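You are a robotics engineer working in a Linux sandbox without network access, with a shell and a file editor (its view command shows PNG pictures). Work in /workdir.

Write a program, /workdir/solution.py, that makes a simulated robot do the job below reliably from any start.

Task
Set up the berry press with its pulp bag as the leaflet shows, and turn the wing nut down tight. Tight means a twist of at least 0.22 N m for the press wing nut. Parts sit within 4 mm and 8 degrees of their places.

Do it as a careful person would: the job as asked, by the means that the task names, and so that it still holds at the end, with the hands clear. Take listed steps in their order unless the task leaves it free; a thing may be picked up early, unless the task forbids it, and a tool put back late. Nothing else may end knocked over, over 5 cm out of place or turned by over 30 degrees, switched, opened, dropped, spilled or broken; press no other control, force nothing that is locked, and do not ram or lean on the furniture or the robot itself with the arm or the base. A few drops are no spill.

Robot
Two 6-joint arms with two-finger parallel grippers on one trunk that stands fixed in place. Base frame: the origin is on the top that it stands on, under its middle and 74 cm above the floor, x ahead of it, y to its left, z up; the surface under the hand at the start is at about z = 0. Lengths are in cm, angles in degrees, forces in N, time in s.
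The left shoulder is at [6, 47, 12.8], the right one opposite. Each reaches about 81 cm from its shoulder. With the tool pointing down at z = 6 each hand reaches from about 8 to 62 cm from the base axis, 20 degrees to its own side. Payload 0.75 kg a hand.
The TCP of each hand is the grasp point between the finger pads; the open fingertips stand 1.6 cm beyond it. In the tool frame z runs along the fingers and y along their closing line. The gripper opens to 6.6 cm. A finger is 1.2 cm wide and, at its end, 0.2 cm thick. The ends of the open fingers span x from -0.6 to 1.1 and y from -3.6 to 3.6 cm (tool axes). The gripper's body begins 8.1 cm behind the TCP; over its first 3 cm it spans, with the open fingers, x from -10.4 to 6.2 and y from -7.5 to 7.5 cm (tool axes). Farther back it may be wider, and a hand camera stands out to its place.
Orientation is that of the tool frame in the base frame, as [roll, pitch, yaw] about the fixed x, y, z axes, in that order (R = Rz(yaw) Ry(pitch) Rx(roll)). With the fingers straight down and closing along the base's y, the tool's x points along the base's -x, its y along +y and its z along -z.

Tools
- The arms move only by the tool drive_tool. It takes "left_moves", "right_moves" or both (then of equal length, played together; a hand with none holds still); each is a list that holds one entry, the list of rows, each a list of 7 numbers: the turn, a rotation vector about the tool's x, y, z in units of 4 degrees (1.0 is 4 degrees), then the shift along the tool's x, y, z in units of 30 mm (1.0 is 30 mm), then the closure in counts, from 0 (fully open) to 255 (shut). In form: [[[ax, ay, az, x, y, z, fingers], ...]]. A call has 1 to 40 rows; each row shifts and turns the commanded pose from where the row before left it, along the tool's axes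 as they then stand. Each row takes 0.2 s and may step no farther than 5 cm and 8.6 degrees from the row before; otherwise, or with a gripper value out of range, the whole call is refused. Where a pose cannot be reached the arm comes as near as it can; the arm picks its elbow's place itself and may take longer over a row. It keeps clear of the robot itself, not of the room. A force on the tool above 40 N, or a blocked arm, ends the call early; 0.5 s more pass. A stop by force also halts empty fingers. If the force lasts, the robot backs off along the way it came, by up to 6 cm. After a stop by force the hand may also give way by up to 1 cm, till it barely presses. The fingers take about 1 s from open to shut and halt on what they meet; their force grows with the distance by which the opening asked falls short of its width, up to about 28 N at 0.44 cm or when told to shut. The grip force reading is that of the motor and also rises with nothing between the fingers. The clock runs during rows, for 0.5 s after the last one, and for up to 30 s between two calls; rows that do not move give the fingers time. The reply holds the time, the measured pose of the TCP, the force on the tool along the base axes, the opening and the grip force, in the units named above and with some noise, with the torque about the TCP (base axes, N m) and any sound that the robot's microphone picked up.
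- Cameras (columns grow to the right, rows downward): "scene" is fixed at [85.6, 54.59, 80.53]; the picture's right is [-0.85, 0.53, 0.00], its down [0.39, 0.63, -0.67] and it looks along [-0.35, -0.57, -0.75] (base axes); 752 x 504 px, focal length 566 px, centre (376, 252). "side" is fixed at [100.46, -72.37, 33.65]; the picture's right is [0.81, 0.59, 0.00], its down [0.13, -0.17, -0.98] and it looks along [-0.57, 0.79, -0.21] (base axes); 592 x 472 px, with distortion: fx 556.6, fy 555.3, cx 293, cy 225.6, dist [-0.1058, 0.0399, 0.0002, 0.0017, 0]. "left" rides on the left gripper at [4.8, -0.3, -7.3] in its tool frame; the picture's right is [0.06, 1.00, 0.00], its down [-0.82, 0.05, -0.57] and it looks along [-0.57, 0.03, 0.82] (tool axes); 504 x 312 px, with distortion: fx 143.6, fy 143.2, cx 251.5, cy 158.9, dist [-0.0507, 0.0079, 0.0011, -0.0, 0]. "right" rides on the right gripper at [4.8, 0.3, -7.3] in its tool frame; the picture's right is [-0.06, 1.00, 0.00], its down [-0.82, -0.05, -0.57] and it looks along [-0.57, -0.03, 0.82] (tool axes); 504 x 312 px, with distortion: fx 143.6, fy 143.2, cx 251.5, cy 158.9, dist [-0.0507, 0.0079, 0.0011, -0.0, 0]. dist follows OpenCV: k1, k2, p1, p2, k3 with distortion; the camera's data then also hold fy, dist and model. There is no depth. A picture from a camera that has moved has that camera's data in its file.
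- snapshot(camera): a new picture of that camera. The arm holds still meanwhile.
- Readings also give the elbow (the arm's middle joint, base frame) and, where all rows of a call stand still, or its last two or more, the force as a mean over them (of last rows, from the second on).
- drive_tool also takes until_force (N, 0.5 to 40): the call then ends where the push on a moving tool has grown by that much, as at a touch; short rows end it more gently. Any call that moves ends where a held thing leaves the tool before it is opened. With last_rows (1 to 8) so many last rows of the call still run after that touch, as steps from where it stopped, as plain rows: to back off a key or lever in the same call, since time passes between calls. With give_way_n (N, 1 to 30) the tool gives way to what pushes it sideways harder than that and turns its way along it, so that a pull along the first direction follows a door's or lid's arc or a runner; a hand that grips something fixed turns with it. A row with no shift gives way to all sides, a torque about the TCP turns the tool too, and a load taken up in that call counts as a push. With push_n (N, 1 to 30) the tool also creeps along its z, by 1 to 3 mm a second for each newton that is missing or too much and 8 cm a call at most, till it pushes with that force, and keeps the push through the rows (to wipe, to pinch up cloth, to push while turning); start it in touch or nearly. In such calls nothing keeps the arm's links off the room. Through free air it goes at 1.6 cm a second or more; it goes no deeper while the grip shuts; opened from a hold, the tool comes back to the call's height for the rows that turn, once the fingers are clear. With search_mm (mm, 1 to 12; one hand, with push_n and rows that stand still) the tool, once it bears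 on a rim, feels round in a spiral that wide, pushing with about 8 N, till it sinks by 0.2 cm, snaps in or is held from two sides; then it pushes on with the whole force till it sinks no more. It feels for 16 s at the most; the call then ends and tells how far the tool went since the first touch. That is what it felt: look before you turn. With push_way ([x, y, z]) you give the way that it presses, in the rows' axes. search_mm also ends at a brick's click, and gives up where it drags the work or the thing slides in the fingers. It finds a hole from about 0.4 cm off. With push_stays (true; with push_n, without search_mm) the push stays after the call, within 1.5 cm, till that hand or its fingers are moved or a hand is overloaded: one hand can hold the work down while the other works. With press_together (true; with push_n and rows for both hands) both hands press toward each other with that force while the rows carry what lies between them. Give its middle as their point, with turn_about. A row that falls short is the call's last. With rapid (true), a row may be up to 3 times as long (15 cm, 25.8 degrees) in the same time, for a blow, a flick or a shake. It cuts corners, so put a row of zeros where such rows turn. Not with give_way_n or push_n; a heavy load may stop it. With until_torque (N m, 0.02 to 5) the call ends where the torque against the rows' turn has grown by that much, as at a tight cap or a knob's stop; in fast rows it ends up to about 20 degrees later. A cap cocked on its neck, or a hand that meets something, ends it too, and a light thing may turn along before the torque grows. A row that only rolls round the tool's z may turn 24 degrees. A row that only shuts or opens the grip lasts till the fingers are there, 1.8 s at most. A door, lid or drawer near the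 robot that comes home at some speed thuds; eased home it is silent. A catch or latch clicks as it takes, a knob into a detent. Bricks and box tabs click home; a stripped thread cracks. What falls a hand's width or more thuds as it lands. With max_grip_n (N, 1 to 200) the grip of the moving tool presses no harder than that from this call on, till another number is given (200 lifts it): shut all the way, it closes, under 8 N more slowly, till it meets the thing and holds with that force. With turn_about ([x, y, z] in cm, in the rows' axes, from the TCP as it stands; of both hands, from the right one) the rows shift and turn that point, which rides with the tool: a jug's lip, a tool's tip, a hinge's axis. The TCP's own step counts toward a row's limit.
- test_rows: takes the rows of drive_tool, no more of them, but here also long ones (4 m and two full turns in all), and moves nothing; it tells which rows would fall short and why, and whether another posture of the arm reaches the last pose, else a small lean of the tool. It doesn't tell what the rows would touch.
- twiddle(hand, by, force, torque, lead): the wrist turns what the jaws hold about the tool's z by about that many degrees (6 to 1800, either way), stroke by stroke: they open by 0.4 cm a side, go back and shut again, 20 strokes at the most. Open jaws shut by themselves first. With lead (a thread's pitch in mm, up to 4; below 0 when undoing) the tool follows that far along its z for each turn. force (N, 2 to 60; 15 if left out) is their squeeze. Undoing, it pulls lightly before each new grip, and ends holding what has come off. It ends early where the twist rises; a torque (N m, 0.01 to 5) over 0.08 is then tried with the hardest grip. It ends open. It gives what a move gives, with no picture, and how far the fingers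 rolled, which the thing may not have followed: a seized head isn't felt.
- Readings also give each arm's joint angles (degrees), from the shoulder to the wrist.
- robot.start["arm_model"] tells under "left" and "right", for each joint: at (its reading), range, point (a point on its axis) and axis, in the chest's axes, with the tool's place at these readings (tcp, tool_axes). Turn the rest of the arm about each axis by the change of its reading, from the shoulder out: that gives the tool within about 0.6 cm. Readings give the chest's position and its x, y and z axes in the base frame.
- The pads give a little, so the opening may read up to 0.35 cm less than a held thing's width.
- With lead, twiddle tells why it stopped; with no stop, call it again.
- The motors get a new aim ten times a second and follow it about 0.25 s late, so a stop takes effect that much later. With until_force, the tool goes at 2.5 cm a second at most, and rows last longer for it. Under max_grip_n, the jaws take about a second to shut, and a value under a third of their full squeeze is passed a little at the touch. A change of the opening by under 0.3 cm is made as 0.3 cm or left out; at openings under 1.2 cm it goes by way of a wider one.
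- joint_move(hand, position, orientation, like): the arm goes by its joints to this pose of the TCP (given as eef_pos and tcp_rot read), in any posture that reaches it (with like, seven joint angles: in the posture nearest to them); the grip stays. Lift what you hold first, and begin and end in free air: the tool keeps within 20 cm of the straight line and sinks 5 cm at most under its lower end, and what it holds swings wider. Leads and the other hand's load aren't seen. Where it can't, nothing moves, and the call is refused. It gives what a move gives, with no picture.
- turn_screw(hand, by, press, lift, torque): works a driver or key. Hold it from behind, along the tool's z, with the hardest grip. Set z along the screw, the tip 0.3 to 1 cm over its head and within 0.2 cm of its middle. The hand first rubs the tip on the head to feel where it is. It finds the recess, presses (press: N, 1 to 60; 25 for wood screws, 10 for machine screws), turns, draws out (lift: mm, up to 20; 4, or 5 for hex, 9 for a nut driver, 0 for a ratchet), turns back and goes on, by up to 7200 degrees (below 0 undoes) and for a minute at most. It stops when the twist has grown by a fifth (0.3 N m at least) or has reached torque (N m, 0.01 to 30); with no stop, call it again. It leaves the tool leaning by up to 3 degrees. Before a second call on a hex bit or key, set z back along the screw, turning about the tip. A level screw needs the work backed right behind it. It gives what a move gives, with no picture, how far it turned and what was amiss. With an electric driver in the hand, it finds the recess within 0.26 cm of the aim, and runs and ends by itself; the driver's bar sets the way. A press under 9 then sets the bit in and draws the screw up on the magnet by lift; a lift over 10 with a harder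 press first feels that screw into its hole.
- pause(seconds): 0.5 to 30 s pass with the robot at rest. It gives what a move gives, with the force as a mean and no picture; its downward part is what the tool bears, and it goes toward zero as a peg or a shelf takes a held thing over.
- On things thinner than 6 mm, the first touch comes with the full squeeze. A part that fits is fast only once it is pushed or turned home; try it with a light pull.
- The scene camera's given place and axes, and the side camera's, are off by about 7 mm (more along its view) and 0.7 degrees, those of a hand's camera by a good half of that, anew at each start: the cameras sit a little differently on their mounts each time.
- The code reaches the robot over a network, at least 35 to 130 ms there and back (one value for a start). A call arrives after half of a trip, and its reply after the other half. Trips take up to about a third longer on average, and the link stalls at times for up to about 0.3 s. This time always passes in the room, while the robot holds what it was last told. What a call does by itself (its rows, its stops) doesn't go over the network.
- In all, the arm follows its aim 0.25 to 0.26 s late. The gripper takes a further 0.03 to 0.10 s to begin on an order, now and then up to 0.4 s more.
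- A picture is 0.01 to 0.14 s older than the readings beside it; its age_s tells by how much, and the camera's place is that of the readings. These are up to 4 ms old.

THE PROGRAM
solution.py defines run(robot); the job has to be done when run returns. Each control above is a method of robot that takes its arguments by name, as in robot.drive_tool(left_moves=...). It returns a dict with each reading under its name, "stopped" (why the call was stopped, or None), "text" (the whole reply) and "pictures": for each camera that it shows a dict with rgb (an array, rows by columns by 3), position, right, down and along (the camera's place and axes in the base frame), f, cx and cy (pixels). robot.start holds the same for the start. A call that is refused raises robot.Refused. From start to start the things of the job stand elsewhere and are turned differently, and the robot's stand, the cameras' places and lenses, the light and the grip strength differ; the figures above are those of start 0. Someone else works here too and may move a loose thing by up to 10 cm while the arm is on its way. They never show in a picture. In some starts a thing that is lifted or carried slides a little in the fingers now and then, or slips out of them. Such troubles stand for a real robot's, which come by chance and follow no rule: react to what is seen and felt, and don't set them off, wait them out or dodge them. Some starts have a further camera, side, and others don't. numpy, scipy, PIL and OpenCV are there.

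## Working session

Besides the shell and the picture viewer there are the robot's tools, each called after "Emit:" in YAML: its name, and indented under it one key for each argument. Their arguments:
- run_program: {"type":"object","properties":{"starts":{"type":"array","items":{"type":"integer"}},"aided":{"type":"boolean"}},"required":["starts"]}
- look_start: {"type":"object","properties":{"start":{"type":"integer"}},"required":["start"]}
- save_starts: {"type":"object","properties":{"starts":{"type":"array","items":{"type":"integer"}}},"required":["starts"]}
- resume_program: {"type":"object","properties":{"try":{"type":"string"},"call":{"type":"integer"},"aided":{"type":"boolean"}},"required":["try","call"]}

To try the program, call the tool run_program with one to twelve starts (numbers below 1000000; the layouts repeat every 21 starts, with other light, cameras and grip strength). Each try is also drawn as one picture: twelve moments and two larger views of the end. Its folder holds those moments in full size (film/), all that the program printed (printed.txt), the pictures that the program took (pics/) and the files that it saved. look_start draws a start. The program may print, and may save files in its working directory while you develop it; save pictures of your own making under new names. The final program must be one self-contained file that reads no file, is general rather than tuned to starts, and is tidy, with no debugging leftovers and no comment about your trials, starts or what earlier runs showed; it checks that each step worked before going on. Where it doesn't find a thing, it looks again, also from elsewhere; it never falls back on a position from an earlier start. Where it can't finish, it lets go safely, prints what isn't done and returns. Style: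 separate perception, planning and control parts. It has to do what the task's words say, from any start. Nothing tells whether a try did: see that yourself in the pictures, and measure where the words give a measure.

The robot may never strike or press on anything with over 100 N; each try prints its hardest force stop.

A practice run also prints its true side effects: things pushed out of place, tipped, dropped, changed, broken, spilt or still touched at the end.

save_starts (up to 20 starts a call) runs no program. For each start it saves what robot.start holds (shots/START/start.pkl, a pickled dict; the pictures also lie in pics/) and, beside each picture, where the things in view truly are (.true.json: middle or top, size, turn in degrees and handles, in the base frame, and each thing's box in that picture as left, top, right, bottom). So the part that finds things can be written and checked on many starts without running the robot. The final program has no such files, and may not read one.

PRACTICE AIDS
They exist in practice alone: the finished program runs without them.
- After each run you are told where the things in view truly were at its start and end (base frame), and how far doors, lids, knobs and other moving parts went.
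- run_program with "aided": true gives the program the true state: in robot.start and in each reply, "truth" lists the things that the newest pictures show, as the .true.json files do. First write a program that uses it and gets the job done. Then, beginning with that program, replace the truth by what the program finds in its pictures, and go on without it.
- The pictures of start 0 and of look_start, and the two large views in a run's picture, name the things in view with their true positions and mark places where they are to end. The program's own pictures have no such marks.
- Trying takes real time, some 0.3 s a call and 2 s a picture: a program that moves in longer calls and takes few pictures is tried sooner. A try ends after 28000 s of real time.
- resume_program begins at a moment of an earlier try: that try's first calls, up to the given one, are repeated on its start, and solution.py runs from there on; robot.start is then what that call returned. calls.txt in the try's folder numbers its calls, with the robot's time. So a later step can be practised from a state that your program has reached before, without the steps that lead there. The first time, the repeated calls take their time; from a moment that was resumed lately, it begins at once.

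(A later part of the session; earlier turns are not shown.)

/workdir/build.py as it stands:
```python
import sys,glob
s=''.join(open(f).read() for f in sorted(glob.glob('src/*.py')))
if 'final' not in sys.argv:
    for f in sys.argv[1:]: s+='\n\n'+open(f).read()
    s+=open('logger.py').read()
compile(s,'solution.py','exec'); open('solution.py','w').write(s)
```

Emit:
run_program:
  starts: [1000,1001,1002,1003,1004,1005,1006,1007,1008,1009,1010]

```text
start 1000: the program ran to its end; ended at 1299 s after 1089 calls; force stops 0; side effects: none; picture: runs/045_start1000/film.png
truly, at the start (base frame, cm): berry press base middle [39.2, -1.1, 9.3], turned 87.0 degrees; drain grate middle [52.1, -13.2, 2.2], turned 87.0 degrees; berry pulp bag middle [50.3, -31.0, 2.9], turned 98.0 degrees; slatted press drum middle [34.7, -21.9, 4.4], turned 87.0 degrees; half-round press plate middle [32.9, 16.3, 2.5], turned 87.0 degrees; press block middle [38.4, 25.2, 1.9], turned 89.0 degrees; half-round press plate middle [43.1, 15.8, 2.5], turned -93.0 degrees; press block middle [38.7, 30.2, 1.9], turned 85.0 degrees; press yoke middle [54.9, 11.5, 2.2], turned 137.0 degrees; thrust ring middle [60.2, 0.2, 1.4], turned -43.0 degrees; press wing nut middle [59.3, 30.7, 2.3], turned -107.0 degrees; leaflet middle [17.3, 0.0, 14.2], turned 87.0 degrees; project board middle [33.7, -0.8, 0.5], turned 87.0 degrees
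truly, at the end (base frame, cm): berry press base middle [39.2, -1.1, 9.3], turned 87.0 degrees; berry pulp bag middle [39.2, -1.1, 6.3], turned 93.0 degrees; slatted press drum middle [39.1, -1.1, 7.2], turned 24.0 degrees; half-round press plate middle [36.5, -0.8, 9.9], turned 87.0 degrees; press block middle [39.0, -3.0, 11.9], turned -93.0 degrees; half-round press plate middle [41.9, -1.1, 9.9], turned -92.0 degrees; press block middle [39.4, 1.1, 11.9], turned -93.0 degrees; press yoke middle [39.1, -1.0, 13.6], turned 87.0 degrees; thrust ring middle [39.2, -1.0, 15.4], turned -81.0 degrees; press wing nut middle [39.2, -1.1, 17.3], turned 55.0 degrees; project board middle [33.7, -0.8, 0.5], turned 87.0 degrees; leaflet middle [17.3, 0.0, 14.2], turned 87.0 degrees
The press is set up and its wing nut is tight.

start 1001: the program ran to its end; ended at 1304 s after 1072 calls; force stops 0; side effects: none; picture: runs/045_start1001/film.png
truly, at the start (base frame, cm): berry press base middle [45.7, -3.8, 9.3], turned 85.0 degrees; drain grate middle [61.6, -8.3, 2.2], turned -104.0 degrees; berry pulp bag middle [60.8, -35.7, 2.9], turned 101.0 degrees; slatted press drum middle [41.9, -24.7, 4.4], turned 180.0 degrees; half-round press plate middle [40.0, 13.7, 2.5], turned 85.0 degrees; press block middle [41.6, 22.2, 1.9], turned 91.0 degrees; half-round press plate middle [50.2, 12.9, 2.5], turned -95.0 degrees; press block middle [44.1, 29.6, 1.9], turned 180.0 degrees; press yoke middle [63.9, 8.3, 2.2], turned -118.0 degrees; thrust ring middle [49.4, -15.1, 1.4], turned -8.0 degrees; press wing nut middle [62.4, 28.8, 2.3], turned 17.0 degrees; leaflet middle [23.9, -2.1, 14.2], turned 85.0 degrees; project board middle [40.2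, -3.4, 0.5], turned 85.0 degrees
truly, at the end (base frame, cm): berry press base middle [45.6, -3.7, 9.3], turned 85.0 degrees; berry pulp bag middle [45.6, -3.6, 6.3], turned 153.0 degrees; slatted press drum middle [45.5, -3.6, 7.2], turned 126.0 degrees; half-round press plate middle [42.9, -3.5, 9.9], turned 85.0 degrees; press block middle [45.3, -5.9, 11.9], turned 86.0 degrees; half-round press plate middle [48.2, -4.0, 9.9], turned -95.0 degrees; press block middle [45.8, -1.7, 11.9], turned -94.0 degrees; press yoke middle [45.7, -3.7, 13.6], turned -94.0 degrees; thrust ring middle [45.7, -3.7, 15.4], turned -18.0 degrees; press wing nut middle [45.6, -3.7, 17.3], turned -121.0 degrees; leaflet middle [23.9, -2.1, 14.2], turned 85.0 degrees; project board middle [40.2, -3.4, 0.5], turned 85.0 degrees
The press is set up and its wing nut is tight.

start 1002: the program ran to its end; ended at 1637 s after 1247 calls; force stops 1, the hardest at 40 N; side effects: none; picture: runs/045_start1002/film.png
truly, at the start (base frame, cm): berry press base middle [40.2, 0.1, 9.3], turned 83.0 degrees; drain grate middle [55.6, -11.6, 2.2], turned -6.0 degrees; berry pulp bag middle [51.5, -32.5, 2.9], turned -172.0 degrees; slatted press drum middle [35.9, -22.8, 4.4], turned 83.0 degrees; half-round press plate middle [35.1, 17.8, 2.5], turned 83.0 degrees; press block middle [38.4, 28.2, 1.9], turned -122.0 degrees; half-round press plate middle [45.2, 16.6, 2.5], turned -97.0 degrees; press block middle [64.7, 29.8, 1.9], turned 178.0 degrees; press yoke middle [56.0, 18.1, 2.2], turned 152.0 degrees; thrust ring middle [55.1, -1.5, 1.4], turned -87.0 degrees; press wing nut middle [55.0, 32.0, 2.3], turned -65.0 degrees; leaflet middle [18.5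, 2.6, 14.2], turned 83.0 degrees; project board middle [34.7, 0.7, 0.5], turned 83.0 degrees
truly, at the end (base frame, cm): berry press base middle [47.8, -5.6, 9.3], turned 88.0 degrees; berry pulp bag middle [47.7, -5.6, 6.3], turned 158.0 degrees; slatted press drum middle [47.7, -5.3, 7.2], turned 87.0 degrees; half-round press plate middle [45.1, -5.3, 9.9], turned 88.0 degrees; press block middle [47.9, -3.2, 11.9], turned 88.0 degrees; half-round press plate middle [50.5, -5.5, 9.9], turned -92.0 degrees; press block middle [47.5, -7.4, 11.9], turned -93.0 degrees; press yoke middle [47.7, -5.5, 13.6], turned 89.0 degrees; thrust ring middle [47.8, -5.6, 15.4], turned -73.0 degrees; press wing nut middle [47.8, -5.6, 17.3], turned -147.0 degrees; leaflet middle [18.5, 2.6, 14.2], turned 83.0 degrees; project board middle [34.7, 0.7, 0.5], turned 83.0 degrees
Setback: the right hand is empty
Setback: the right hand is empty
Setback: the nut isn't straight on its thread
Setback: the right hand is blocked
Setback: the right arm didn't get where it was sent
Setback: the right hand is empty
The press is set up and its wing nut is tight.

start 1003: the program ran to its end; ended at 1290 s after 1053 calls; force stops 0; side effects: none; picture: runs/045_start1003/film.png
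truly, at the start (base frame, cm): berry press base middle [42.0, 1.0, 9.3], turned 94.0 degrees; drain grate middle [59.9, -10.0, 2.2], turned -148.0 degrees; berry pulp bag middle [57.8, -30.8, 2.9], turned 27.0 degrees; slatted press drum middle [41.3, -18.7, 4.4], turned 177.0 degrees; half-round press plate middle [33.6, 17.4, 2.5], turned 94.0 degrees; press block middle [38.0, 27.0, 1.9], turned 96.0 degrees; half-round press plate middle [44.9, 19.1, 2.5], turned -65.0 degrees; press block middle [34.9, 35.2, 1.8], turned 135.0 degrees; press yoke middle [60.9, 17.0, 2.2], turned -94.0 degrees; thrust ring middle [54.7, 1.0, 1.4], turned 0.0 degrees; press wing nut middle [60.1, 35.7, 2.3], turned -79.0 degrees; leaflet middle [20.2, -0.7, 14.2], turned 94.0 degrees; project board middle [36.6, 0.6, 0.5], turned 94.0 degrees
truly, at the end (base frame, cm): berry press base middle [42.0, 1.0, 9.3], turned 94.0 degrees; berry pulp bag middle [42.0, 0.9, 6.3], turned 125.0 degrees; slatted press drum middle [42.0, 1.0, 7.2], turned 91.0 degrees; half-round press plate middle [39.3, 0.9, 9.9], turned 94.0 degrees; press block middle [42.2, -1.0, 11.9], turned -85.0 degrees; half-round press plate middle [44.6, 1.3, 9.9], turned -86.0 degrees; press block middle [41.7, 3.2, 11.9], turned 94.0 degrees; press yoke middle [41.9, 1.1, 13.6], turned -85.0 degrees; thrust ring middle [42.0, 1.0, 15.4], turned 6.0 degrees; press wing nut middle [42.0, 1.0, 17.3], turned -141.0 degrees; project board middle [36.6, 0.6, 0.5], turned 94.0 degrees; leaflet middle [20.2, -0.7, 14.2], turned 94.0 degrees
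Setback: the grate isn't where it was
Setback: the right hand is empty
The press is set up and its wing nut is tight.

start 1004: the program ran to its end; ended at 1263 s after 1024 calls; force stops 0; side effects: none; picture: runs/045_start1004/film.png
truly, at the start (base frame, cm): berry press base middle [43.2, 0.4, 9.3], turned 95.0 degrees; drain grate middle [57.5, -9.9, 2.2], turned 95.0 degrees; berry pulp bag middle [55.8, -32.4, 2.9], turned 83.0 degrees; slatted press drum middle [42.4, -19.5, 4.4], turned -81.0 degrees; half-round press plate middle [34.7, 16.8, 2.5], turned 95.0 degrees; press block middle [39.0, 26.4, 1.9], turned 97.0 degrees; half-round press plate middle [44.9, 17.6, 2.5], turned -85.0 degrees; press block middle [35.5, 32.7, 1.9], turned -61.0 degrees; press yoke middle [62.4, 17.4, 2.2], turned -97.0 degrees; thrust ring middle [62.4, 3.8, 1.4], turned 7.0 degrees; press wing nut middle [28.0, 30.5, 2.3], turned -74.0 degrees; leaflet middle [21.4, -1.3, 14.2], turned 95.0 degrees; project board middle [37.7, 0.0, 0.5], turned 95.0 degrees
truly, at the end (base frame, cm): berry press base middle [43.2, 0.4, 9.3], turned 94.0 degrees; berry pulp bag middle [43.2, 0.3, 6.3], turned 47.0 degrees; slatted press drum middle [43.1, 0.5, 7.2], turned -165.0 degrees; half-round press plate middle [40.6, 0.3, 9.9], turned 95.0 degrees; press block middle [43.2, 2.6, 11.9], turned -85.0 degrees; half-round press plate middle [45.9, 0.7, 9.9], turned -86.0 degrees; press block middle [43.3, -1.7, 11.9], turned -85.0 degrees; press yoke middle [43.2, 0.5, 13.6], turned -86.0 degrees; thrust ring middle [43.2, 0.5, 15.4], turned -25.0 degrees; press wing nut middle [43.2, 0.4, 17.3], turned -117.0 degrees; leaflet middle [21.4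, -1.3, 14.2], turned 95.0 degrees; project board middle [37.7, 0.0, 0.5], turned 95.0 degrees
The press is set up and its wing nut is tight.

start 1005: the program ran to its end; ended at 1297 s after 1035 calls; force stops 0; side effects: none; picture: runs/045_start1005/film.png
truly, at the start (base frame, cm): berry press base middle [43.2, 4.1, 9.3], turned 93.0 degrees; drain grate middle [60.9, 0.3, 2.2], turned -129.0 degrees; berry pulp bag middle [58.2, -27.7, 2.9], turned -89.0 degrees; slatted press drum middle [42.0, -15.6, 4.4], turned -113.0 degrees; half-round press plate middle [35.2, 20.7, 2.5], turned 93.0 degrees; press block middle [28.6, 29.7, 1.9], turned 93.0 degrees; half-round press plate middle [45.4, 21.3, 2.5], turned -87.0 degrees; press block middle [46.9, 38.0, 1.9], turned 136.0 degrees; press yoke middle [54.8, 22.5, 2.2], turned -142.0 degrees; thrust ring middle [46.4, 30.4, 1.4], turned 54.0 degrees; press wing nut middle [60.0, 37.7, 2.3], turned -99.0 degrees; leaflet middle [21.4, 2.9, 14.2], turned 93.0 degrees; project board middle [37.7, 3.8, 0.5], turned 93.0 degrees
truly, at the end (base frame, cm): berry press base middle [43.1, 4.1, 9.3], turned 92.0 degrees; berry pulp bag middle [43.0, 4.3, 6.3], turned -60.0 degrees; slatted press drum middle [43.0, 4.3, 7.2], turned -165.0 degrees; half-round press plate middle [40.4, 4.1, 9.9], turned 92.0 degrees; press block middle [43.1, 2.0, 11.9], turned -88.0 degrees; half-round press plate middle [45.7, 4.3, 9.9], turned -89.0 degrees; press block middle [42.9, 6.2, 11.9], turned -88.0 degrees; press yoke middle [43.1, 4.2, 13.6], turned 92.0 degrees; thrust ring middle [43.1, 4.1, 15.4], turned -8.0 degrees; press wing nut middle [43.1, 4.1, 17.3], turned -108.0 degrees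; project board middle [37.7, 3.8, 0.5], turned 93.0 degrees; leaflet middle [21.4, 2.9, 14.2], turned 93.0 degrees
Setback: the left hand is empty
The press is set up and its wing nut is tight.

start 1006: the program ran to its end; ended at 1277 s after 1039 calls; force stops 0; side effects: none; picture: runs/045_start1006/film.png
truly, at the start (base frame, cm): berry press base middle [42.5, 3.0, 9.3], turned 96.0 degrees; drain grate middle [60.5, 2.9, 2.2], turned -38.0 degrees; berry pulp bag middle [57.7, -18.7, 2.9], turned 176.0 degrees; slatted press drum middle [41.4, -18.3, 4.4], turned 96.0 degrees; half-round press plate middle [33.5, 19.1, 2.5], turned 96.0 degrees; press block middle [37.5, 28.8, 1.9], turned 98.0 degrees; half-round press plate middle [43.7, 20.2, 2.5], turned -84.0 degrees; press block middle [45.2, 36.2, 1.9], turned -8.0 degrees; press yoke middle [55.7, 24.4, 2.2], turned -153.0 degrees; thrust ring middle [57.5, 14.5, 1.4], turned 137.0 degrees; press wing nut middle [54.7, 36.7, 2.3], turned -121.0 degrees; leaflet middle [20.7, 0.5, 14.2], turned 96.0 degrees; project board middle [37.0, 2.4, 0.5], turned 96.0 degrees
truly, at the end (base frame, cm): berry press base middle [42.5, 3.0, 9.3], turned 96.0 degrees; berry pulp bag middle [42.4, 3.0, 6.3], turned 162.0 degrees; slatted press drum middle [42.6, 3.0, 7.2], turned 12.0 degrees; half-round press plate middle [39.8, 2.7, 9.9], turned 96.0 degrees; press block middle [42.6, 0.9, 11.9], turned -83.0 degrees; half-round press plate middle [45.0, 3.3, 9.9], turned -84.0 degrees; press block middle [42.2, 5.1, 11.9], turned -84.0 degrees; press yoke middle [42.4, 3.0, 13.6], turned 97.0 degrees; thrust ring middle [42.4, 2.9, 15.4], turned 127.0 degrees; press wing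 nut middle [42.5, 3.0, 17.3], turned -134.0 degrees; project board middle [37.0, 2.4, 0.5], turned 96.0 degrees; leaflet middle [20.7, 0.5, 14.2], turned 96.0 degrees
Setback: the yoke isn't where it was
The press is set up and its wing nut is tight.

start 1007: the program ran to its end; ended at 1325 s after 1066 calls; force stops 0; side effects: none; picture: runs/045_start1007/film.png
truly, at the start (base frame, cm): berry press base middle [46.2, -3.1, 9.3], turned 84.0 degrees; drain grate middle [62.8, -7.1, 2.2], turned 148.0 degrees; berry pulp bag middle [55.4, -34.0, 2.9], turned -34.0 degrees; slatted press drum middle [40.7, -23.7, 4.4], turned 84.0 degrees; half-round press plate middle [40.8, 14.5, 2.5], turned 84.0 degrees; press block middle [46.8, 23.2, 1.9], turned 86.0 degrees; half-round press plate middle [51.0, 13.5, 2.5], turned -96.0 degrees; press block middle [39.1, 26.4, 1.9], turned 160.0 degrees; press yoke middle [63.2, 27.4, 2.2], turned -24.0 degrees; thrust ring middle [67.0, 20.6, 1.4], turned 21.0 degrees; press wing nut middle [46.7, 27.3, 2.3], turned -3.0 degrees; leaflet middle [24.4, -1.0, 14.2], turned 84.0 degrees; project board middle [40.7, -2.6, 0.5], turned 84.0 degrees
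truly, at the end (base frame, cm): berry press base middle [46.2, -3.1, 9.3], turned 84.0 degrees; berry pulp bag middle [46.2, -3.2, 6.3], turned 27.0 degrees; slatted press drum middle [46.3, -3.0, 7.2], turned 70.0 degrees; half-round press plate middle [43.7, -2.9, 9.9], turned 84.0 degrees; press block middle [46.1, -5.2, 11.9], turned -96.0 degrees; half-round press plate middle [49.0, -3.4, 9.9], turned -96.0 degrees; press block middle [46.5, -1.0, 11.9], turned -96.0 degrees; press yoke middle [46.2, -3.0, 13.6], turned -96.0 degrees; thrust ring middle [46.2, -3.0, 15.4], turned -17.0 degrees; press wing nut middle [46.2, -3.1, 17.3], turned -101.0 degrees; leaflet middle [24.4, -1.0, 14.2], turned 84.0 degrees; project board middle [40.7, -2.6, 0.5], turned 84.0 degrees
Setback: the plate isn't where it was
Setback: the left hand is empty
The press is set up and its wing nut is tight.

start 1008: the program ran to its end; ended at 1214 s after 990 calls; force stops 0; side effects: none; picture: runs/045_start1008/film.png
truly, at the start (base frame, cm): berry press base middle [40.2, -1.3, 9.3], turned 87.0 degrees; drain grate middle [53.1, -13.5, 2.2], turned 87.0 degrees; berry pulp bag middle [51.0, -31.5, 2.9], turned 25.0 degrees; slatted press drum middle [35.6, -22.1, 4.4], turned 87.0 degrees; half-round press plate middle [33.9, 16.0, 2.5], turned 87.0 degrees; press block middle [39.5, 25.0, 1.9], turned 89.0 degrees; half-round press plate middle [52.3, 15.6, 2.5], turned 103.0 degrees; press block middle [29.7, 29.8, 1.9], turned -81.0 degrees; press yoke middle [57.2, -2.7, 2.2], turned 30.0 degrees; thrust ring middle [41.1, 31.1, 1.4], turned -81.0 degrees; press wing nut middle [50.6, 34.9, 1.7], turned -98.0 degrees; leaflet middle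 [18.3, -0.2, 14.2], turned 87.0 degrees; project board middle [34.7, -1.0, 0.5], turned 87.0 degrees
truly, at the end (base frame, cm): berry press base middle [40.2, -1.3, 9.3], turned 87.0 degrees; berry pulp bag middle [40.3, -1.5, 6.3], turned -11.0 degrees; slatted press drum middle [40.2, -1.2, 7.2], turned 78.0 degrees; half-round press plate middle [42.8, -1.4, 9.9], turned -93.0 degrees; press block middle [40.3, 0.7, 11.9], turned -93.0 degrees; half-round press plate middle [37.5, -1.2, 9.9], turned 87.0 degrees; press block middle [40.0, -3.4, 11.9], turned 87.0 degrees; press yoke middle [40.1, -1.3, 13.6], turned 87.0 degrees; thrust ring middle [40.1, -1.3, 15.4], turned -52.0 degrees; press wing nut middle [40.2, -1.3, 17.3], turned 1.0 degrees; project board middle [34.7, -1.0, 0.5], turned 87.0 degrees; leaflet middle [18.3, -0.2, 14.2], turned 87.0 degrees
The press is set up and its wing nut is tight.

start 1009: the program ran to its end; ended at 1506 s after 1214 calls; force stops 0; side effects: none; picture: runs/045_start1009/film.png
truly, at the start (base frame, cm): berry press base middle [51.0, 1.3, 9.3], turned 97.0 degrees; drain grate middle [62.5, -12.2, 2.2], turned 100.0 degrees; berry pulp bag middle [63.2, -32.5, 2.7], turned -7.0 degrees; slatted press drum middle [50.0, -20.0, 4.4], turned 97.0 degrees; half-round press plate middle [41.9, 17.3, 2.5], turned 97.0 degrees; press block middle [45.8, 27.1, 1.9], turned 99.0 degrees; half-round press plate middle [64.8, 21.4, 2.5], turned -29.0 degrees; press block middle [46.4, 36.5, 1.7], turned 4.0 degrees; press yoke middle [59.5, 32.5, 2.2], turned -145.0 degrees; thrust ring middle [53.4, 15.1, 1.4], turned -121.0 degrees; press wing nut middle [36.2, 32.6, 2.3], turned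 107.0 degrees; leaflet middle [29.2, -1.3, 14.2], turned 97.0 degrees; project board middle [45.5, 0.6, 0.5], turned 97.0 degrees
truly, at the end (base frame, cm): berry press base middle [51.0, 1.3, 9.3], turned 97.0 degrees; slatted press drum middle [51.1, 1.3, 7.2], turned 50.0 degrees; half-round press plate middle [48.4, 1.0, 9.9], turned 97.0 degrees; press block middle [51.1, -0.8, 11.9], turned -83.0 degrees; half-round press plate middle [53.7, 1.6, 9.9], turned -83.0 degrees; press block middle [50.7, 3.4, 11.9], turned 97.0 degrees; press yoke middle [51.1, 1.4, 13.6], turned -83.0 degrees; thrust ring middle [51.0, 1.3, 15.4], turned -97.0 degrees; press wing nut middle [51.0, 1.3, 17.3], turned 52.0 degrees; leaflet middle [29.3, -1.3, 14.2], turned 97.0 degrees; project board middle [45.5, 0.6, 0.5], turned 97.0 degrees
Setback: the bag is out of reach
Setback: the left hand is empty
The press is set up and its wing nut is tight.

start 1010: the program ran to its end; ended at 1414 s after 1153 calls; force stops 0; side effects: none; picture: runs/045_start1010/film.png
truly, at the start (base frame, cm): berry press base middle [39.8, -0.5, 9.3], turned 84.0 degrees; drain grate middle [51.9, -13.4, 2.2], turned 84.0 degrees; berry pulp bag middle [48.4, -35.5, 2.9], turned -170.0 degrees; slatted press drum middle [34.0, -20.9, 4.4], turned 84.0 degrees; half-round press plate middle [34.6, 17.2, 2.5], turned 84.0 degrees; press block middle [40.7, 25.8, 1.9], turned 86.0 degrees; half-round press plate middle [45.2, 34.6, 2.3], turned -102.0 degrees; press block middle [58.0, 20.3, 1.9], turned 90.0 degrees; press yoke middle [46.8, 17.0, 2.2], turned -101.0 degrees; thrust ring middle [58.7, -1.0, 1.4], turned -81.0 degrees; press wing nut middle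 [56.1, 33.7, 1.8], turned -76.0 degrees; leaflet middle [18.0, 2.0, 14.2], turned 84.0 degrees; project board middle [34.3, 0.1, 0.5], turned 84.0 degrees
truly, at the end (base frame, cm): berry press base middle [39.8, -0.5, 9.3], turned 83.0 degrees; berry pulp bag middle [39.6, -0.5, 6.3], turned 6.0 degrees; slatted press drum middle [39.8, -0.4, 7.2], turned 17.0 degrees; half-round press plate middle [42.5, -0.7, 9.9], turned -96.0 degrees; press block middle [39.7, -2.5, 11.9], turned -96.0 degrees; half-round press plate middle [37.2, -0.1, 9.9], turned 83.0 degrees; press block middle [40.1, 1.7, 11.9], turned 82.0 degrees; press yoke middle [39.8, -0.4, 13.6], turned -97.0 degrees; thrust ring middle [39.8, -0.6, 15.4], turned -36.0 degrees; press wing nut middle [39.8, -0.5, 17.3], turned -131.0 degrees; leaflet middle [18.1, 1.9, 14.2], turned 84.0 degrees; project board middle [34.3, 0.1, 0.5], turned 84.0 degrees
Setback: the left hand is empty
The press is set up and its wing nut is tight.
```

View /workdir/runs/045_start1002/film.png

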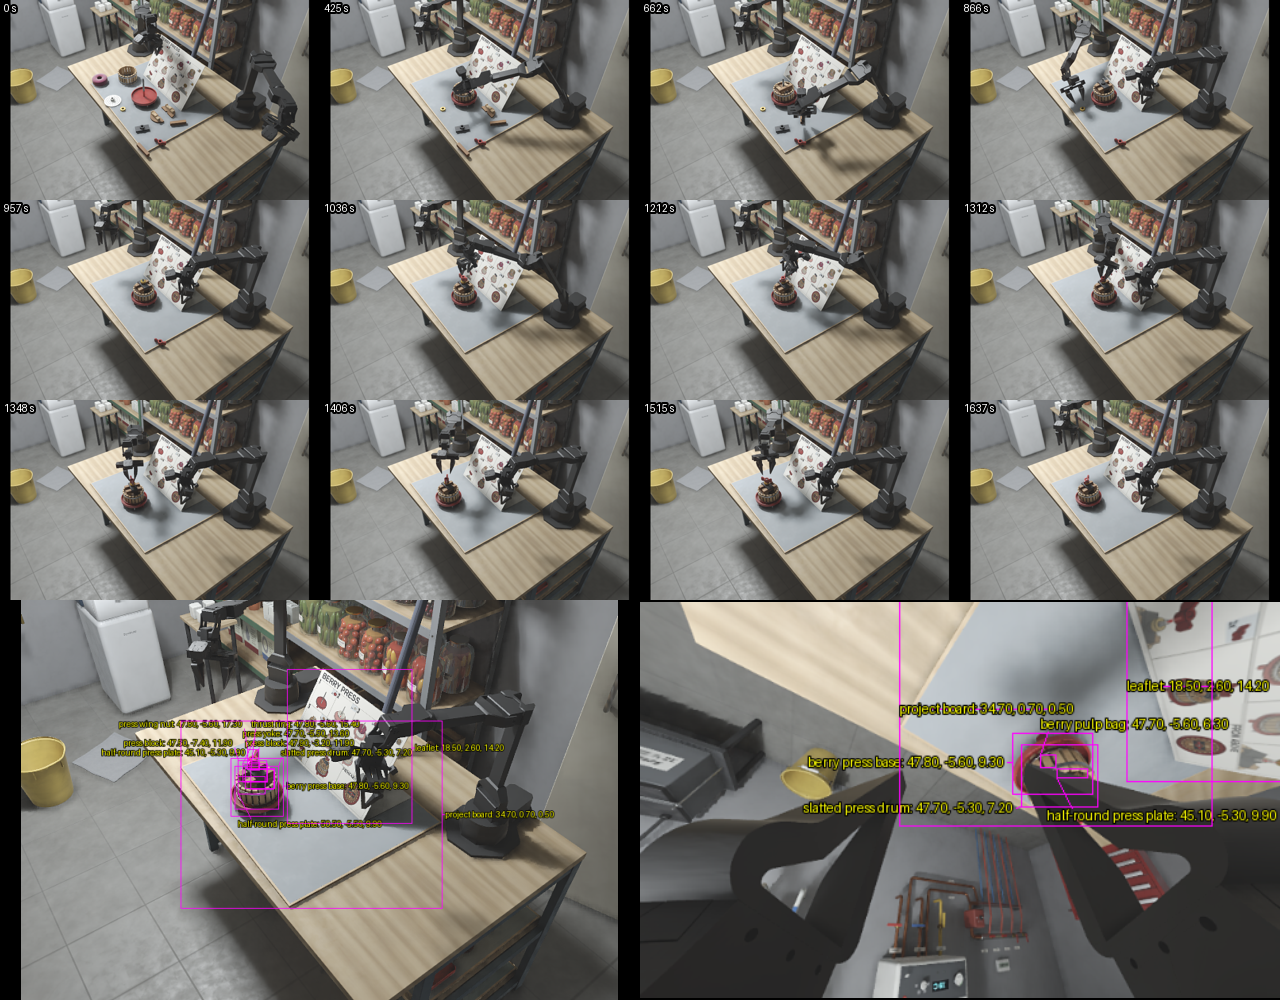

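```bash
cd /workdir/runs/045_start1002 && ls . film | tr '\n' ' '; ls pics | wc -l; ls pics | tail -4; sed -n '1,3p' calls.txt | cut -c1-200; grep -n -i -E "stop|left the|force" calls.txt | cut -c1-200 | head
```

```text
.: calls.txt film film.png pics printed.txt solution.py  film: 00_0s.png 01_425s.png 02_662s.png 03_866s.png 04_957s.png 05_1036s.png 06_1212s.png 07_1312s.png 08_1348s.png 09_1406s.png 10_1515s.png 11_1637s.png 796
991_scene.json
991_scene.png
992_side.json
992_side.png
1 0.8 s joint_move
2 8.8 s drive_tool
3 9.6 s joint_move
```

```bash
cd /workdir && python build.py
```

```text
(no output)
```

Emit:
run_program:
  starts: [1002,1009]
  aided: true

```text
start 1002: the program ran to its end; ended at 1407 s after 1061 calls; force stops 3, the hardest at 44 N; side effects: none; picture: runs/046_start1002/film.png
truly, at the start (base frame, cm): berry press base middle [40.2, 0.1, 9.3], turned 83.0 degrees; drain grate middle [55.6, -11.6, 2.2], turned -6.0 degrees; berry pulp bag middle [51.5, -32.5, 2.9], turned -172.0 degrees; slatted press drum middle [35.9, -22.8, 4.4], turned 83.0 degrees; half-round press plate middle [35.1, 17.8, 2.5], turned 83.0 degrees; press block middle [38.4, 28.2, 1.9], turned -122.0 degrees; half-round press plate middle [45.2, 16.6, 2.5], turned -97.0 degrees; press block middle [64.7, 29.8, 1.9], turned 178.0 degrees; press yoke middle [56.0, 18.1, 2.2], turned 152.0 degrees; thrust ring middle [55.1, -1.5, 1.4], turned -87.0 degrees; press wing nut middle [55.0, 32.0, 2.3], turned -65.0 degrees; leaflet middle [18.5, 2.6, 14.2], turned 83.0 degrees; project board middle [34.7, 0.7, 0.5], turned 83.0 degrees
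truly, at the end (base frame, cm): berry press base middle [52.5, -10.9, 9.3], turned 56.0 degrees; berry pulp bag middle [52.5, -10.9, 6.3], turned 126.0 degrees; slatted press drum middle [52.6, -10.9, 7.2], turned 46.0 degrees; half-round press plate middle [50.3, -9.4, 9.9], turned 55.0 degrees; press block middle [53.7, -9.2, 11.9], turned 56.0 degrees; half-round press plate middle [54.7, -12.3, 9.9], turned -124.0 degrees; press block middle [51.2, -12.6, 11.9], turned -124.0 degrees; press yoke middle [52.6, -10.8, 13.6], turned 56.0 degrees; thrust ring middle [52.5, -10.9, 15.4], turned -113.0 degrees; press wing nut middle [52.5, -10.9, 17.3], turned -147.0 degrees; leaflet middle [18.5, 2.6, 14.2], turned 83.0 degrees; project board middle [34.8, 0.7, 0.5], turned 83.0 degrees
[848] Setback: the nut isn't straight on its thread
[886] Setback: the right hand is blocked
[895]  find base True was 0.02 moved 16.9 [-0.  0.  0.] tilt 0
[895]     match 0.05 err 0.5 true tilt 4 z 15.6
[897] Setback: the right arm didn't get where it was sent
[909]     match 0.23 err 0.5 true tilt 0 z 15.4
[915] Setback: the right hand is empty
[925]     match 0.70 err 0.6 true tilt 0 z 17.5
[1061] Not done: the yoke isn't in its place

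start 1009: the program ran to its end; ended at 1449 s after 1162 calls; force stops 0; side effects: none; picture: runs/046_start1009/film.png
truly, at the start (base frame, cm): berry press base middle [51.0, 1.3, 9.3], turned 97.0 degrees; drain grate middle [62.5, -12.2, 2.2], turned 100.0 degrees; berry pulp bag middle [63.2, -32.5, 2.7], turned -7.0 degrees; slatted press drum middle [50.0, -20.0, 4.4], turned 97.0 degrees; half-round press plate middle [41.9, 17.3, 2.5], turned 97.0 degrees; press block middle [45.8, 27.1, 1.9], turned 99.0 degrees; half-round press plate middle [64.8, 21.4, 2.5], turned -29.0 degrees; press block middle [46.4, 36.5, 1.7], turned 4.0 degrees; press yoke middle [59.5, 32.5, 2.2], turned -145.0 degrees; thrust ring middle [53.4, 15.1, 1.4], turned -121.0 degrees; press wing nut middle [36.2, 32.6, 2.3], turned 107.0 degrees; leaflet middle [29.2, -1.3, 14.2], turned 97.0 degrees; project board middle [45.5, 0.6, 0.5], turned 97.0 degrees
truly, at the end (base frame, cm): berry press base middle [50.9, 1.4, 9.3], turned 96.0 degrees; slatted press drum middle [50.8, 1.5, 7.2], turned 47.0 degrees; half-round press plate middle [48.2, 1.0, 9.9], turned 96.0 degrees; press block middle [51.0, -0.7, 11.9], turned -83.0 degrees; half-round press plate middle [53.5, 1.7, 9.9], turned -83.0 degrees; press block middle [50.7, 3.4, 11.9], turned 97.0 degrees; press yoke middle [50.9, 1.4, 13.6], turned -83.0 degrees; thrust ring middle [50.9, 1.3, 15.4], turned 112.0 degrees; press wing nut middle [50.9, 1.4, 17.3], turned 54.0 degrees; leaflet middle [29.3, -1.3, 14.2], turned 97.0 degrees; project board middle [45.5, 0.6, 0.5], turned 97.0 degrees
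[1162] The press is set up and its wing nut is tight.
```

```bash
cd /workdir && ls && wc -l src/*.py && cat src/e0_task.py
```

```text
bg.py
bg2.py
bs.py
build.py
ck.py
cl.py
dev.py
dr.py
ed.py
el.py
ex10.py
ex11.py
ex12.py
exlib.py
gw.py
jq.py
logger.py
mont.py
mt.py
mv.py
old
pics
raw.py
runs
shots
show.py
sl.py
solution.py
src
start0
t1.py
t10.py
t11.py
t12.py
t13.py
t14.py
t15.py
t16.py
t2.py
t3.py
t4.py
t5.py
t6.py
t7.py
t8.py
t9.py
tl.py
tmp
tq.py
tr.py
unused.py
xlib.py
   280 src/a0_geometry.py
   142 src/a1_kit.py
    84 src/b0_belief.py
   229 src/b1_vision.py
   211 src/b2_search.py
   311 src/b3_world.py
   413 src/c0_planning.py
   159 src/d0_control.py
   349 src/e0_task.py
  2178 total


# =============================================================================
# Task: the leaflet's steps
# =============================================================================

MOST_TRIES = 12
# Twists on the nut in N m. The hand may read more than the nut gets, so the last two exceed what is asked for.
TOUCHING, BITING, SNUG, FIRM = 0.05, 0.12, 0.33, 0.42
# Tolerances for a part's misfit. A part under others shows less of itself, so it is judged more leniently.
ARRIVED, SEATED, COVERED, ASKEW = (0.25, 0.22, 3.5, 3), (0.36, 0.27, 4, 5), (0.52, 0.4, 6, 7), (1.5, 0.3, 5, 25)
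LOOKOUTS = ((48, 14, 30), (34, 44, 24), (52, 42, 22))
NUDGES = [np.zeros(3)] * 2 + [rot("z", 137 * k)[:, 0] * (0.12 + 0.02 * k) for k in range(9)]


def goal_of(transfer):
    return transfer.support.T @ transfer.target


def is_at_target(transfer, tolerance):
    return (misfit(transfer.thing.kind, transfer.thing.T, goal_of(transfer)) < tolerance).all()


def is_outdated(transfer):
    """Whether a part sits so differently in the fingers that its way has to be planned anew."""
    hold = transfer.thing.place.T
    has_slid = np.greater(gap_between(pose(PINCH), hold @ transfer.grip.tool @ pose(PINCH)), (0.4, 9)).any()
    return has_slid or not transfer.hand.reaches(goal_of(transfer) @ inv(hold))


def is_tight(twists):
    """Whether the twists of a stroke have become firm, or have stayed snug for a good while."""
    return np.mean(twists[-2:]) > FIRM or np.sum(np.greater(twists, SNUG)) >= 8


class Job:
    def __init__(self, robot):
        self.world = World(robot)
        self.arms = {hand: Arm(robot, self.world, side) for side, hand in self.world.hands.items()}
        self.tight = False

    def get_ready(self):
        """Move the hands out of the way, and find the board and all that is on it."""
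        for hand, arm in self.arms.items():
            arm.drive(joint_line(hand.q, ready_posture(hand), 2.2, eased=True))
        if not any(self.world.discover(camera) for camera in 3 * list(self.world.stands)):
            raise Setback("the board is out of sight")
        self.calibrate()
        self.world.forget_parts()
        self.world.survey()

    def calibrate(self):
        """Learn the errors of each waiting hand anew: its camera's from the fingers, the arm's from the things."""
        for hand, arm in self.arms.items():
            if arm.is_ready() and not self.world.held_by(hand):
                hand.forget_errors()
                shots = []
                for opening in (1.6, 4.0, WIDEST):
                    arm.open(opening)
                    shots.insert(0, (self.world.view(arm.side), hand.bodies(True)))
                self.world.find_mount(hand, shots)
                self.world.find_camera(shots[0][0])

    def views(self, arm):
        return [self.world.view(camera) for camera in (arm.side, *self.world.stands)]

    def look(self, arm, blurs=MEDIUM):
        return self.world.update(self.views(arm), blurs)

    def look_around(self, things):
        """Look for some things from other places too, until they are found."""
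        for lookout, (hand, arm) in itertools.product(LOOKOUTS, self.arms.items()):
            if all(thing.known for thing in things):
                return
            with suppress(Setback):
                arm.travel(ready_posture(hand, *lookout))
                self.world.survey()
            self.withdraw()

    def seat_of(self, thing, tolerance=SEATED):
        """The seat in which a part sits, or None."""
        T = inv(self.world.base.T) @ thing.T
        if thing.kind is NUT:
            seats = [flat_pose(0, 0, np.clip(T[2, 3], NUT_HOME, THREAD_TOP), yaw_of(T))]
        else:
            seats = thing.kind.seats
        fitting = [seat for seat in seats if (misfit(thing.kind, T, seat) < tolerance).all()]
        return fitting[0] if thing.known and fitting else None

    def free_seats(self, thing):
        taken = [id(self.seat_of(other, ASKEW)) for other in self.world.stack() if other is not thing]
        return [seat for seat in thing.kind.seats if id(seat) not in taken]

    def grasp(self, transfer):
        """Close a hand on a part, looking at it on the way in."""
        world, thing, hand, arm = self.world, transfer.thing, transfer.hand, self.arms[transfer.hand]
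        thing.place.T = thing.place.T @ transfer.twin

        def approach(back):
            return backed_off(thing.T @ skewed(transfer.grip.tool, transfer.skew), back)

        arm.open(transfer.opening)
        arm.travel(hand.joints_for(approach(BACK_OFF)))
        if not world.confirm(thing, self.views(arm)):
            raise Setback(f"the {thing.kind.name} isn't where it was")
        if not hand.reaches(approach(0.0)):
            raise Setback(f"the {thing.kind.name} needs another grip")
        arm.glide(approach(2.0))
        arm.settle(approach(2.0), tolerance=0.15)
        world.update([world.view(arm.side)])
        arm.glide(approach(0.0), 0.4)
        arm.settle(approach(0.0), tolerance=0.1)
        arm.close(thing.kind.squeeze)
        if not -0.5 < hand.width - transfer.grip.width < 0.5 + abs(transfer.skew) / 25:
            raise Setback(f"the fingers closed badly on the {thing.kind.name}")
        if thing.kind is BLOCK and (hand.width > BLOCK_GAUGE) != (transfer.grip.width > BLOCK_GAUGE):
            thing.place.T = rolled_over(thing.place.T)
        holds = [inv(hand.tool()) @ swung(thing.T, apply(hand.tool(), PINCH), yielded)
                 for yielded in np.linspace(transfer.skew, 0, 1 + abs(transfer.skew) // 7)]
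        world.put(thing, holds[0], spread(0.2, 3), hand)
        world.find_in_hand(thing, [world.view(arm.side)], holds)

    def move(self, transfer):
        """Take a part to its target. One that is only askew there is slid into line without being lifted."""
        if transfer.thing.holder is not transfer.hand:
            self.grasp(transfer)
        if is_at_target(transfer, ASKEW):
            self.align(transfer)
        else:
            self.lift(transfer.thing)
            transfer = self.carry(transfer)
            self.lower(transfer)
        self.release(transfer)

    def lift(self, thing):
        arm = self.arms[thing.holder]
        arm.glide(shifted(arm.hand.tool(), rise_from(self.world, thing.kind, thing.T) * UP))
        self.world.find_in_hand(thing, self.views(arm))

    def carry(self, transfer):
        """Bring a held part over its target, planning anew where it slides. Returns the transfer that got it there."""
        world, thing = self.world, transfer.thing
        for _ in range(6):
            arm = self.arms[transfer.hand]
            if not is_outdated(transfer):
                rise = 0 if transfer.sequel else rise_from(world, thing.kind, goal_of(transfer))
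                arm.travel(arm.hand.joints_for(shifted(goal_of(transfer), rise * UP) @ inv(thing.place.T)))
                world.find_in_hand(thing, self.views(arm))
            if is_outdated(transfer) or not (world.stack() or world.confirm(world.base, self.views(arm))):
                transfer = self.plan([thing])
            elif transfer.sequel:
                transfer = transfer.sequel
                self.grasp(transfer)
                arm.open(arm.hand.width + 1.0)
                arm.glide(backed_off(arm.hand.tool()))
                arm.travel(ready_posture(arm.hand))
                world.find_in_hand(thing, self.views(self.arms[transfer.hand]))
            else:
                return transfer
        raise Setback(f"the {thing.kind.name} keeps sliding in the fingers")

    def lower(self, transfer):
        """Lower a held part onto its target. Where it catches, lift it a little, look and aim anew."""
        world, thing, arm = self.world, transfer.thing, self.arms[transfer.hand]
        height = top = rise_from(world, thing.kind, goal_of(transfer)) - 1.0
        arm.bring(thing, shifted(goal_of(transfer), (top + 0.3) * UP), 0.12)
        self.look(arm)
        for nudge in NUDGES:
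            entry = shifted(way_in(Room(world, arm.hand, thing), thing.mesh, goal_of(transfer), height), nudge)
            arm.bring(thing, shifted(entry, height * UP), 0.05)
            if arm.descend(entry @ inv(thing.place.T)) < 0.25:
                self.align(transfer)
            world.jostle()
            world.find_in_hand(thing, self.views(arm))
            if is_at_target(transfer, ARRIVED):
                return
            height = min(max(thing.T[2, 3] - goal_of(transfer)[2, 3], 0) + 0.5, top + 1)
        raise Setback(f"the {thing.kind.name} doesn't go down")

    def align(self, transfer):
        thing = transfer.thing
        goal = min(alike(thing.kind, goal_of(transfer)), key=lambda T: gap_between(T, thing.T)[1])
        self.arms[transfer.hand].bring(thing, shifted(goal, 0.05 * UP), 0.07)

    def release(self, transfer):
        world, thing, arm = self.world, transfer.thing, self.arms[transfer.hand]
        arm.open(arm.hand.width + 0.7)
        if transfer.support is world.base:
            world.put(thing, transfer.target @ inv(poise(thing.kind)), spread(0.2, 3), world.base)
        else:
            world.lay(thing, goal_of(transfer), 0.3, 4)
        world.jostle()
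        arm.back_away()
        self.look(arm)

    def plan(self, things, whim=0.0, direct=True):
        """The best transfer for one of some like parts."""
        def best():
            return min(filter(None, transfers), key=lambda transfer: transfer.cost, default=None)

        seen, transfers = [thing for thing in things if thing.known], []
        for berth in (WIDE_BERTH, NARROW_BERTH):
            planners = [TransferPlanner(self.world, thing, self.free_seats(thing), whim, berth) for thing in seen]
            transfers += [planner.solve(direct) for planner in planners]
            if direct and not (best() and best().cost < AWKWARD + whim):
                transfers += [planner.solve_in_air() for planner in planners]
            if best() and best().cost < DEAD_END:
                break
        if not best():
            raise Setback(f"the {things[0].kind.name} is out of {'reach' if seen else 'sight'}")
        return best()

    def play(self):
        """How far the nut still has to go down."""
        return self.world.all(NUT)[0].place.T[2, 3] - NUT_HOME

    def stroke(self, arm, fork, idle):
        """Turn the nut until the hand's roll runs out or the nut is tight. Returns whether it is tight."""
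        world, hand, nut, roll = self.world, arm.hand, fork.nut, fork.entry()
        arm.drive(joint_line(arm.wanted, hand.joints_for(fork.tool(roll, fork.BACK)), 2.0, eased=True))
        arm.settle(fork.tool(roll, fork.BACK), tolerance=0.2)
        arm.glide(fork.tool(roll))
        arm.settle(fork.tool(roll), tolerance=0.15)
        twists = [0.0, 0.0]
        while roll < fork.LAST_ROLL and not is_tight(twists):
            step = 2 if twists[-1] > BITING else 6 if self.play() < 0.22 else 28
            if twists[-1] < TOUCHING:  # under load the hand has to yield to the wings, or it drags the press
                arm.learn(arm.wanted + (hand.q - arm.wanted) * np.eye(6)[5], 0.2)
            rolls = np.linspace(roll, min(roll + step, fork.LAST_ROLL), 3 + step // 12)[1:]
            arm.drive([hand.joints_for(fork.tool(roll)) for roll in rolls])
            roll = rolls[-1]
            idle.append(hand.twist)
            twists.append(hand.twist - np.median(idle))
        arm.glide(fork.tool(roll - 15))
        arm.glide(fork.tool(roll - 15, fork.BACK))
        turned_by = max(roll - fork.SLACK - fork.entry(), 0)
        nut.place.T = nut.place.T @ flat_pose(0, 0, -PITCH * turned_by / 360, -turned_by)
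        world.belief.loosen(nut.place, spread(0.05, (1, 1, 12)))
        world.jostle()
        self.look(arm)
        return is_tight(twists)

    def tighten(self):
        fork, idle = Fork(self.world), []
        arm = self.arms[fork.hand]
        arm.open(fork.OPENING)
        arm.travel(fork.hand.joints_for(fork.tool(fork.entry(), fork.BACK)))
        self.look(arm)
        for _ in range(20):
            tight = self.stroke(arm, fork, idle)
            if self.seat_of(fork.nut, ASKEW) is None:
                raise Setback("the nut isn't straight on its thread")
            if tight and self.play() > 0.3:
                raise Setback("the nut binds before it is down")
            if tight:
                self.tight = True
                return

    def recover(self):
        """After a setback: put down what is held, and draw an empty hand away from whatever it is near."""
        for hand, arm in self.arms.items():
            thing = self.world.held_by(hand)
            if thing:
                with suppress(Setback):
                    self.lift(thing)
                    transfer = self.carry(self.plan([thing], direct=False))
                    self.lower(transfer)
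                    self.release(transfer)
            elif not arm.is_ready():
                with suppress(Setback):
                    arm.open(hand.width + 0.7 * (arm.closure == SHUT))
                    arm.back_away()

    def withdraw(self):
        """Bring the empty hands back to where they wait."""
        for hand, arm in self.arms.items():
            for attempt in range(3):
                if not arm.is_ready() and not self.world.held_by(hand):
                    with suppress(Setback):
                        if attempt:
                            arm.back_away()
                        arm.travel(ready_posture(hand))
                        arm.open(WIDEST)

    def let_go(self):
        """Set down whatever is still held, right below the hand."""
        for hand, arm in self.arms.items():
            if self.world.held_by(hand):
                with suppress(Setback):
                    arm.descend(shifted(hand.tool(), -apply(hand.tool(), PINCH) * UP))
                self.world.lose(hand)
        self.recover()
        self.withdraw()

    def undone(self):
        """The parts that aren't in their seats, in the leaflet's order."""
        return [thing for kind in STEPS for thing in self.world.all(kind)
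                if self.seat_of(thing, SEATED if thing in self.world.stack(1) else COVERED) is None]

    def next_step(self):
        """A name for what comes next, and the action, which takes the number of earlier tries at it."""
        loose, stack = self.undone(), self.world.stack()
        if not loose or NUT not in (thing.kind for thing in loose):
            return "tighten the nut", lambda tries: self.tighten()
        kind = loose[0].kind
        if stack and STEPS.index(stack[-1].kind) > STEPS.index(kind):
            return f"take off the {stack[-1].kind.name}", partial(self.handle, stack[-1:], False)
        return f"seat the {kind.name}", partial(self.handle, [thing for thing in loose if thing.kind is kind], True)

    def handle(self, things, direct, tries):
        """Move one of some like parts on by one leg of its way. After some tries, vary the choice of ways."""
        self.look_around([self.world.base, self.world.leaflet] + things)
        if not (self.world.base.known and self.world.leaflet.known):
            raise Setback("the press or its leaflet is out of sight")
        self.move(self.plan(things, 0.2 * max(tries - 2, 0), direct))

    def work(self):
        """Follow the leaflet, always taking up the first step that isn't done."""
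        tries, setbacks = Counter(), 0
        self.get_ready()
        while not self.tight:
            name, action = self.next_step()
            if tries[name] == MOST_TRIES:
                raise Setback(f"couldn't {name}")
            try:
                action(tries[name])
                setbacks = 0
            except Setback as setback:
                print("Setback:", setback)
                setbacks += 1
                self.recover()
            tries[name] += 1
            self.withdraw()
            if setbacks and setbacks % 3 == 0:
                self.calibrate()
            self.world.survey()


def run(robot):
    job = Job(robot)
    try:
        job.work()
    except Exception as reason:  # whatever ends the work, the hands have to let go and clear off
        print("Giving up:", reason)
        job.let_go()
    left = [f"the {thing.kind.name} isn't in its place" for thing in job.undone()]
    if not job.tight:
        left.append("the nut isn't tight")
    print("Not done: " + "; ".join(left) if left else "The press is set up and its wing nut is tight.")
```

```bash
cd /workdir && export OMP_NUM_THREADS=1 OPENBLAS_NUM_THREADS=1; python tl.py 046_start1002 740 850 nut | grep -E "LOOK|#" | cut -c1-260 | tail -50
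```

```text
744 LOOK ['left', 'scene', 'side']  nut 0.69 [40.55  0.18 16.61] tilt 2.5 err [ 0.34  0.13 -0.01  0.3   2.5 ]
744 # stroke False z 15.67
761 LOOK ['left', 'scene', 'side']  nut 0.71 [40.54  0.14 16.52] tilt 3.4 err [ 0.33  0.13  0.   -0.01  3.42]
761 # stroke False z 15.58
778 LOOK ['left', 'scene', 'side']  nut 0.72 [40.52  0.12 16.42] tilt 3.9 err [0.31 0.11 0.   0.82 3.89]
778 # stroke False z 15.48
796 LOOK ['left', 'scene', 'side']  nut 0.71 [40.51  0.1  16.33] tilt 4.5 err [ 0.31  0.11 -0.08  0.68  4.52]
796 # stroke False z 15.4
813 LOOK ['left', 'scene', 'side']  nut 0.69 [40.52  0.09 16.25] tilt 4.6 err [ 0.32  0.1  -0.07 -0.25  4.57]
813 # stroke False z 15.31
831 LOOK ['left', 'scene', 'side']  nut 0.72 [40.52  0.09 16.16] tilt 4.7 err [ 0.32  0.1  -0.05 -0.23  4.71]
831 # stroke False z 15.22
848 LOOK ['left', 'scene', 'side']  nut 0.7 [40.51  0.08 16.09] tilt 4.9 err [ 0.31  0.1  -0.02  0.64  4.89]
848 # stroke False z 15.16
848 # Setback: the nut isn't straight on its thread
848 # recover
```

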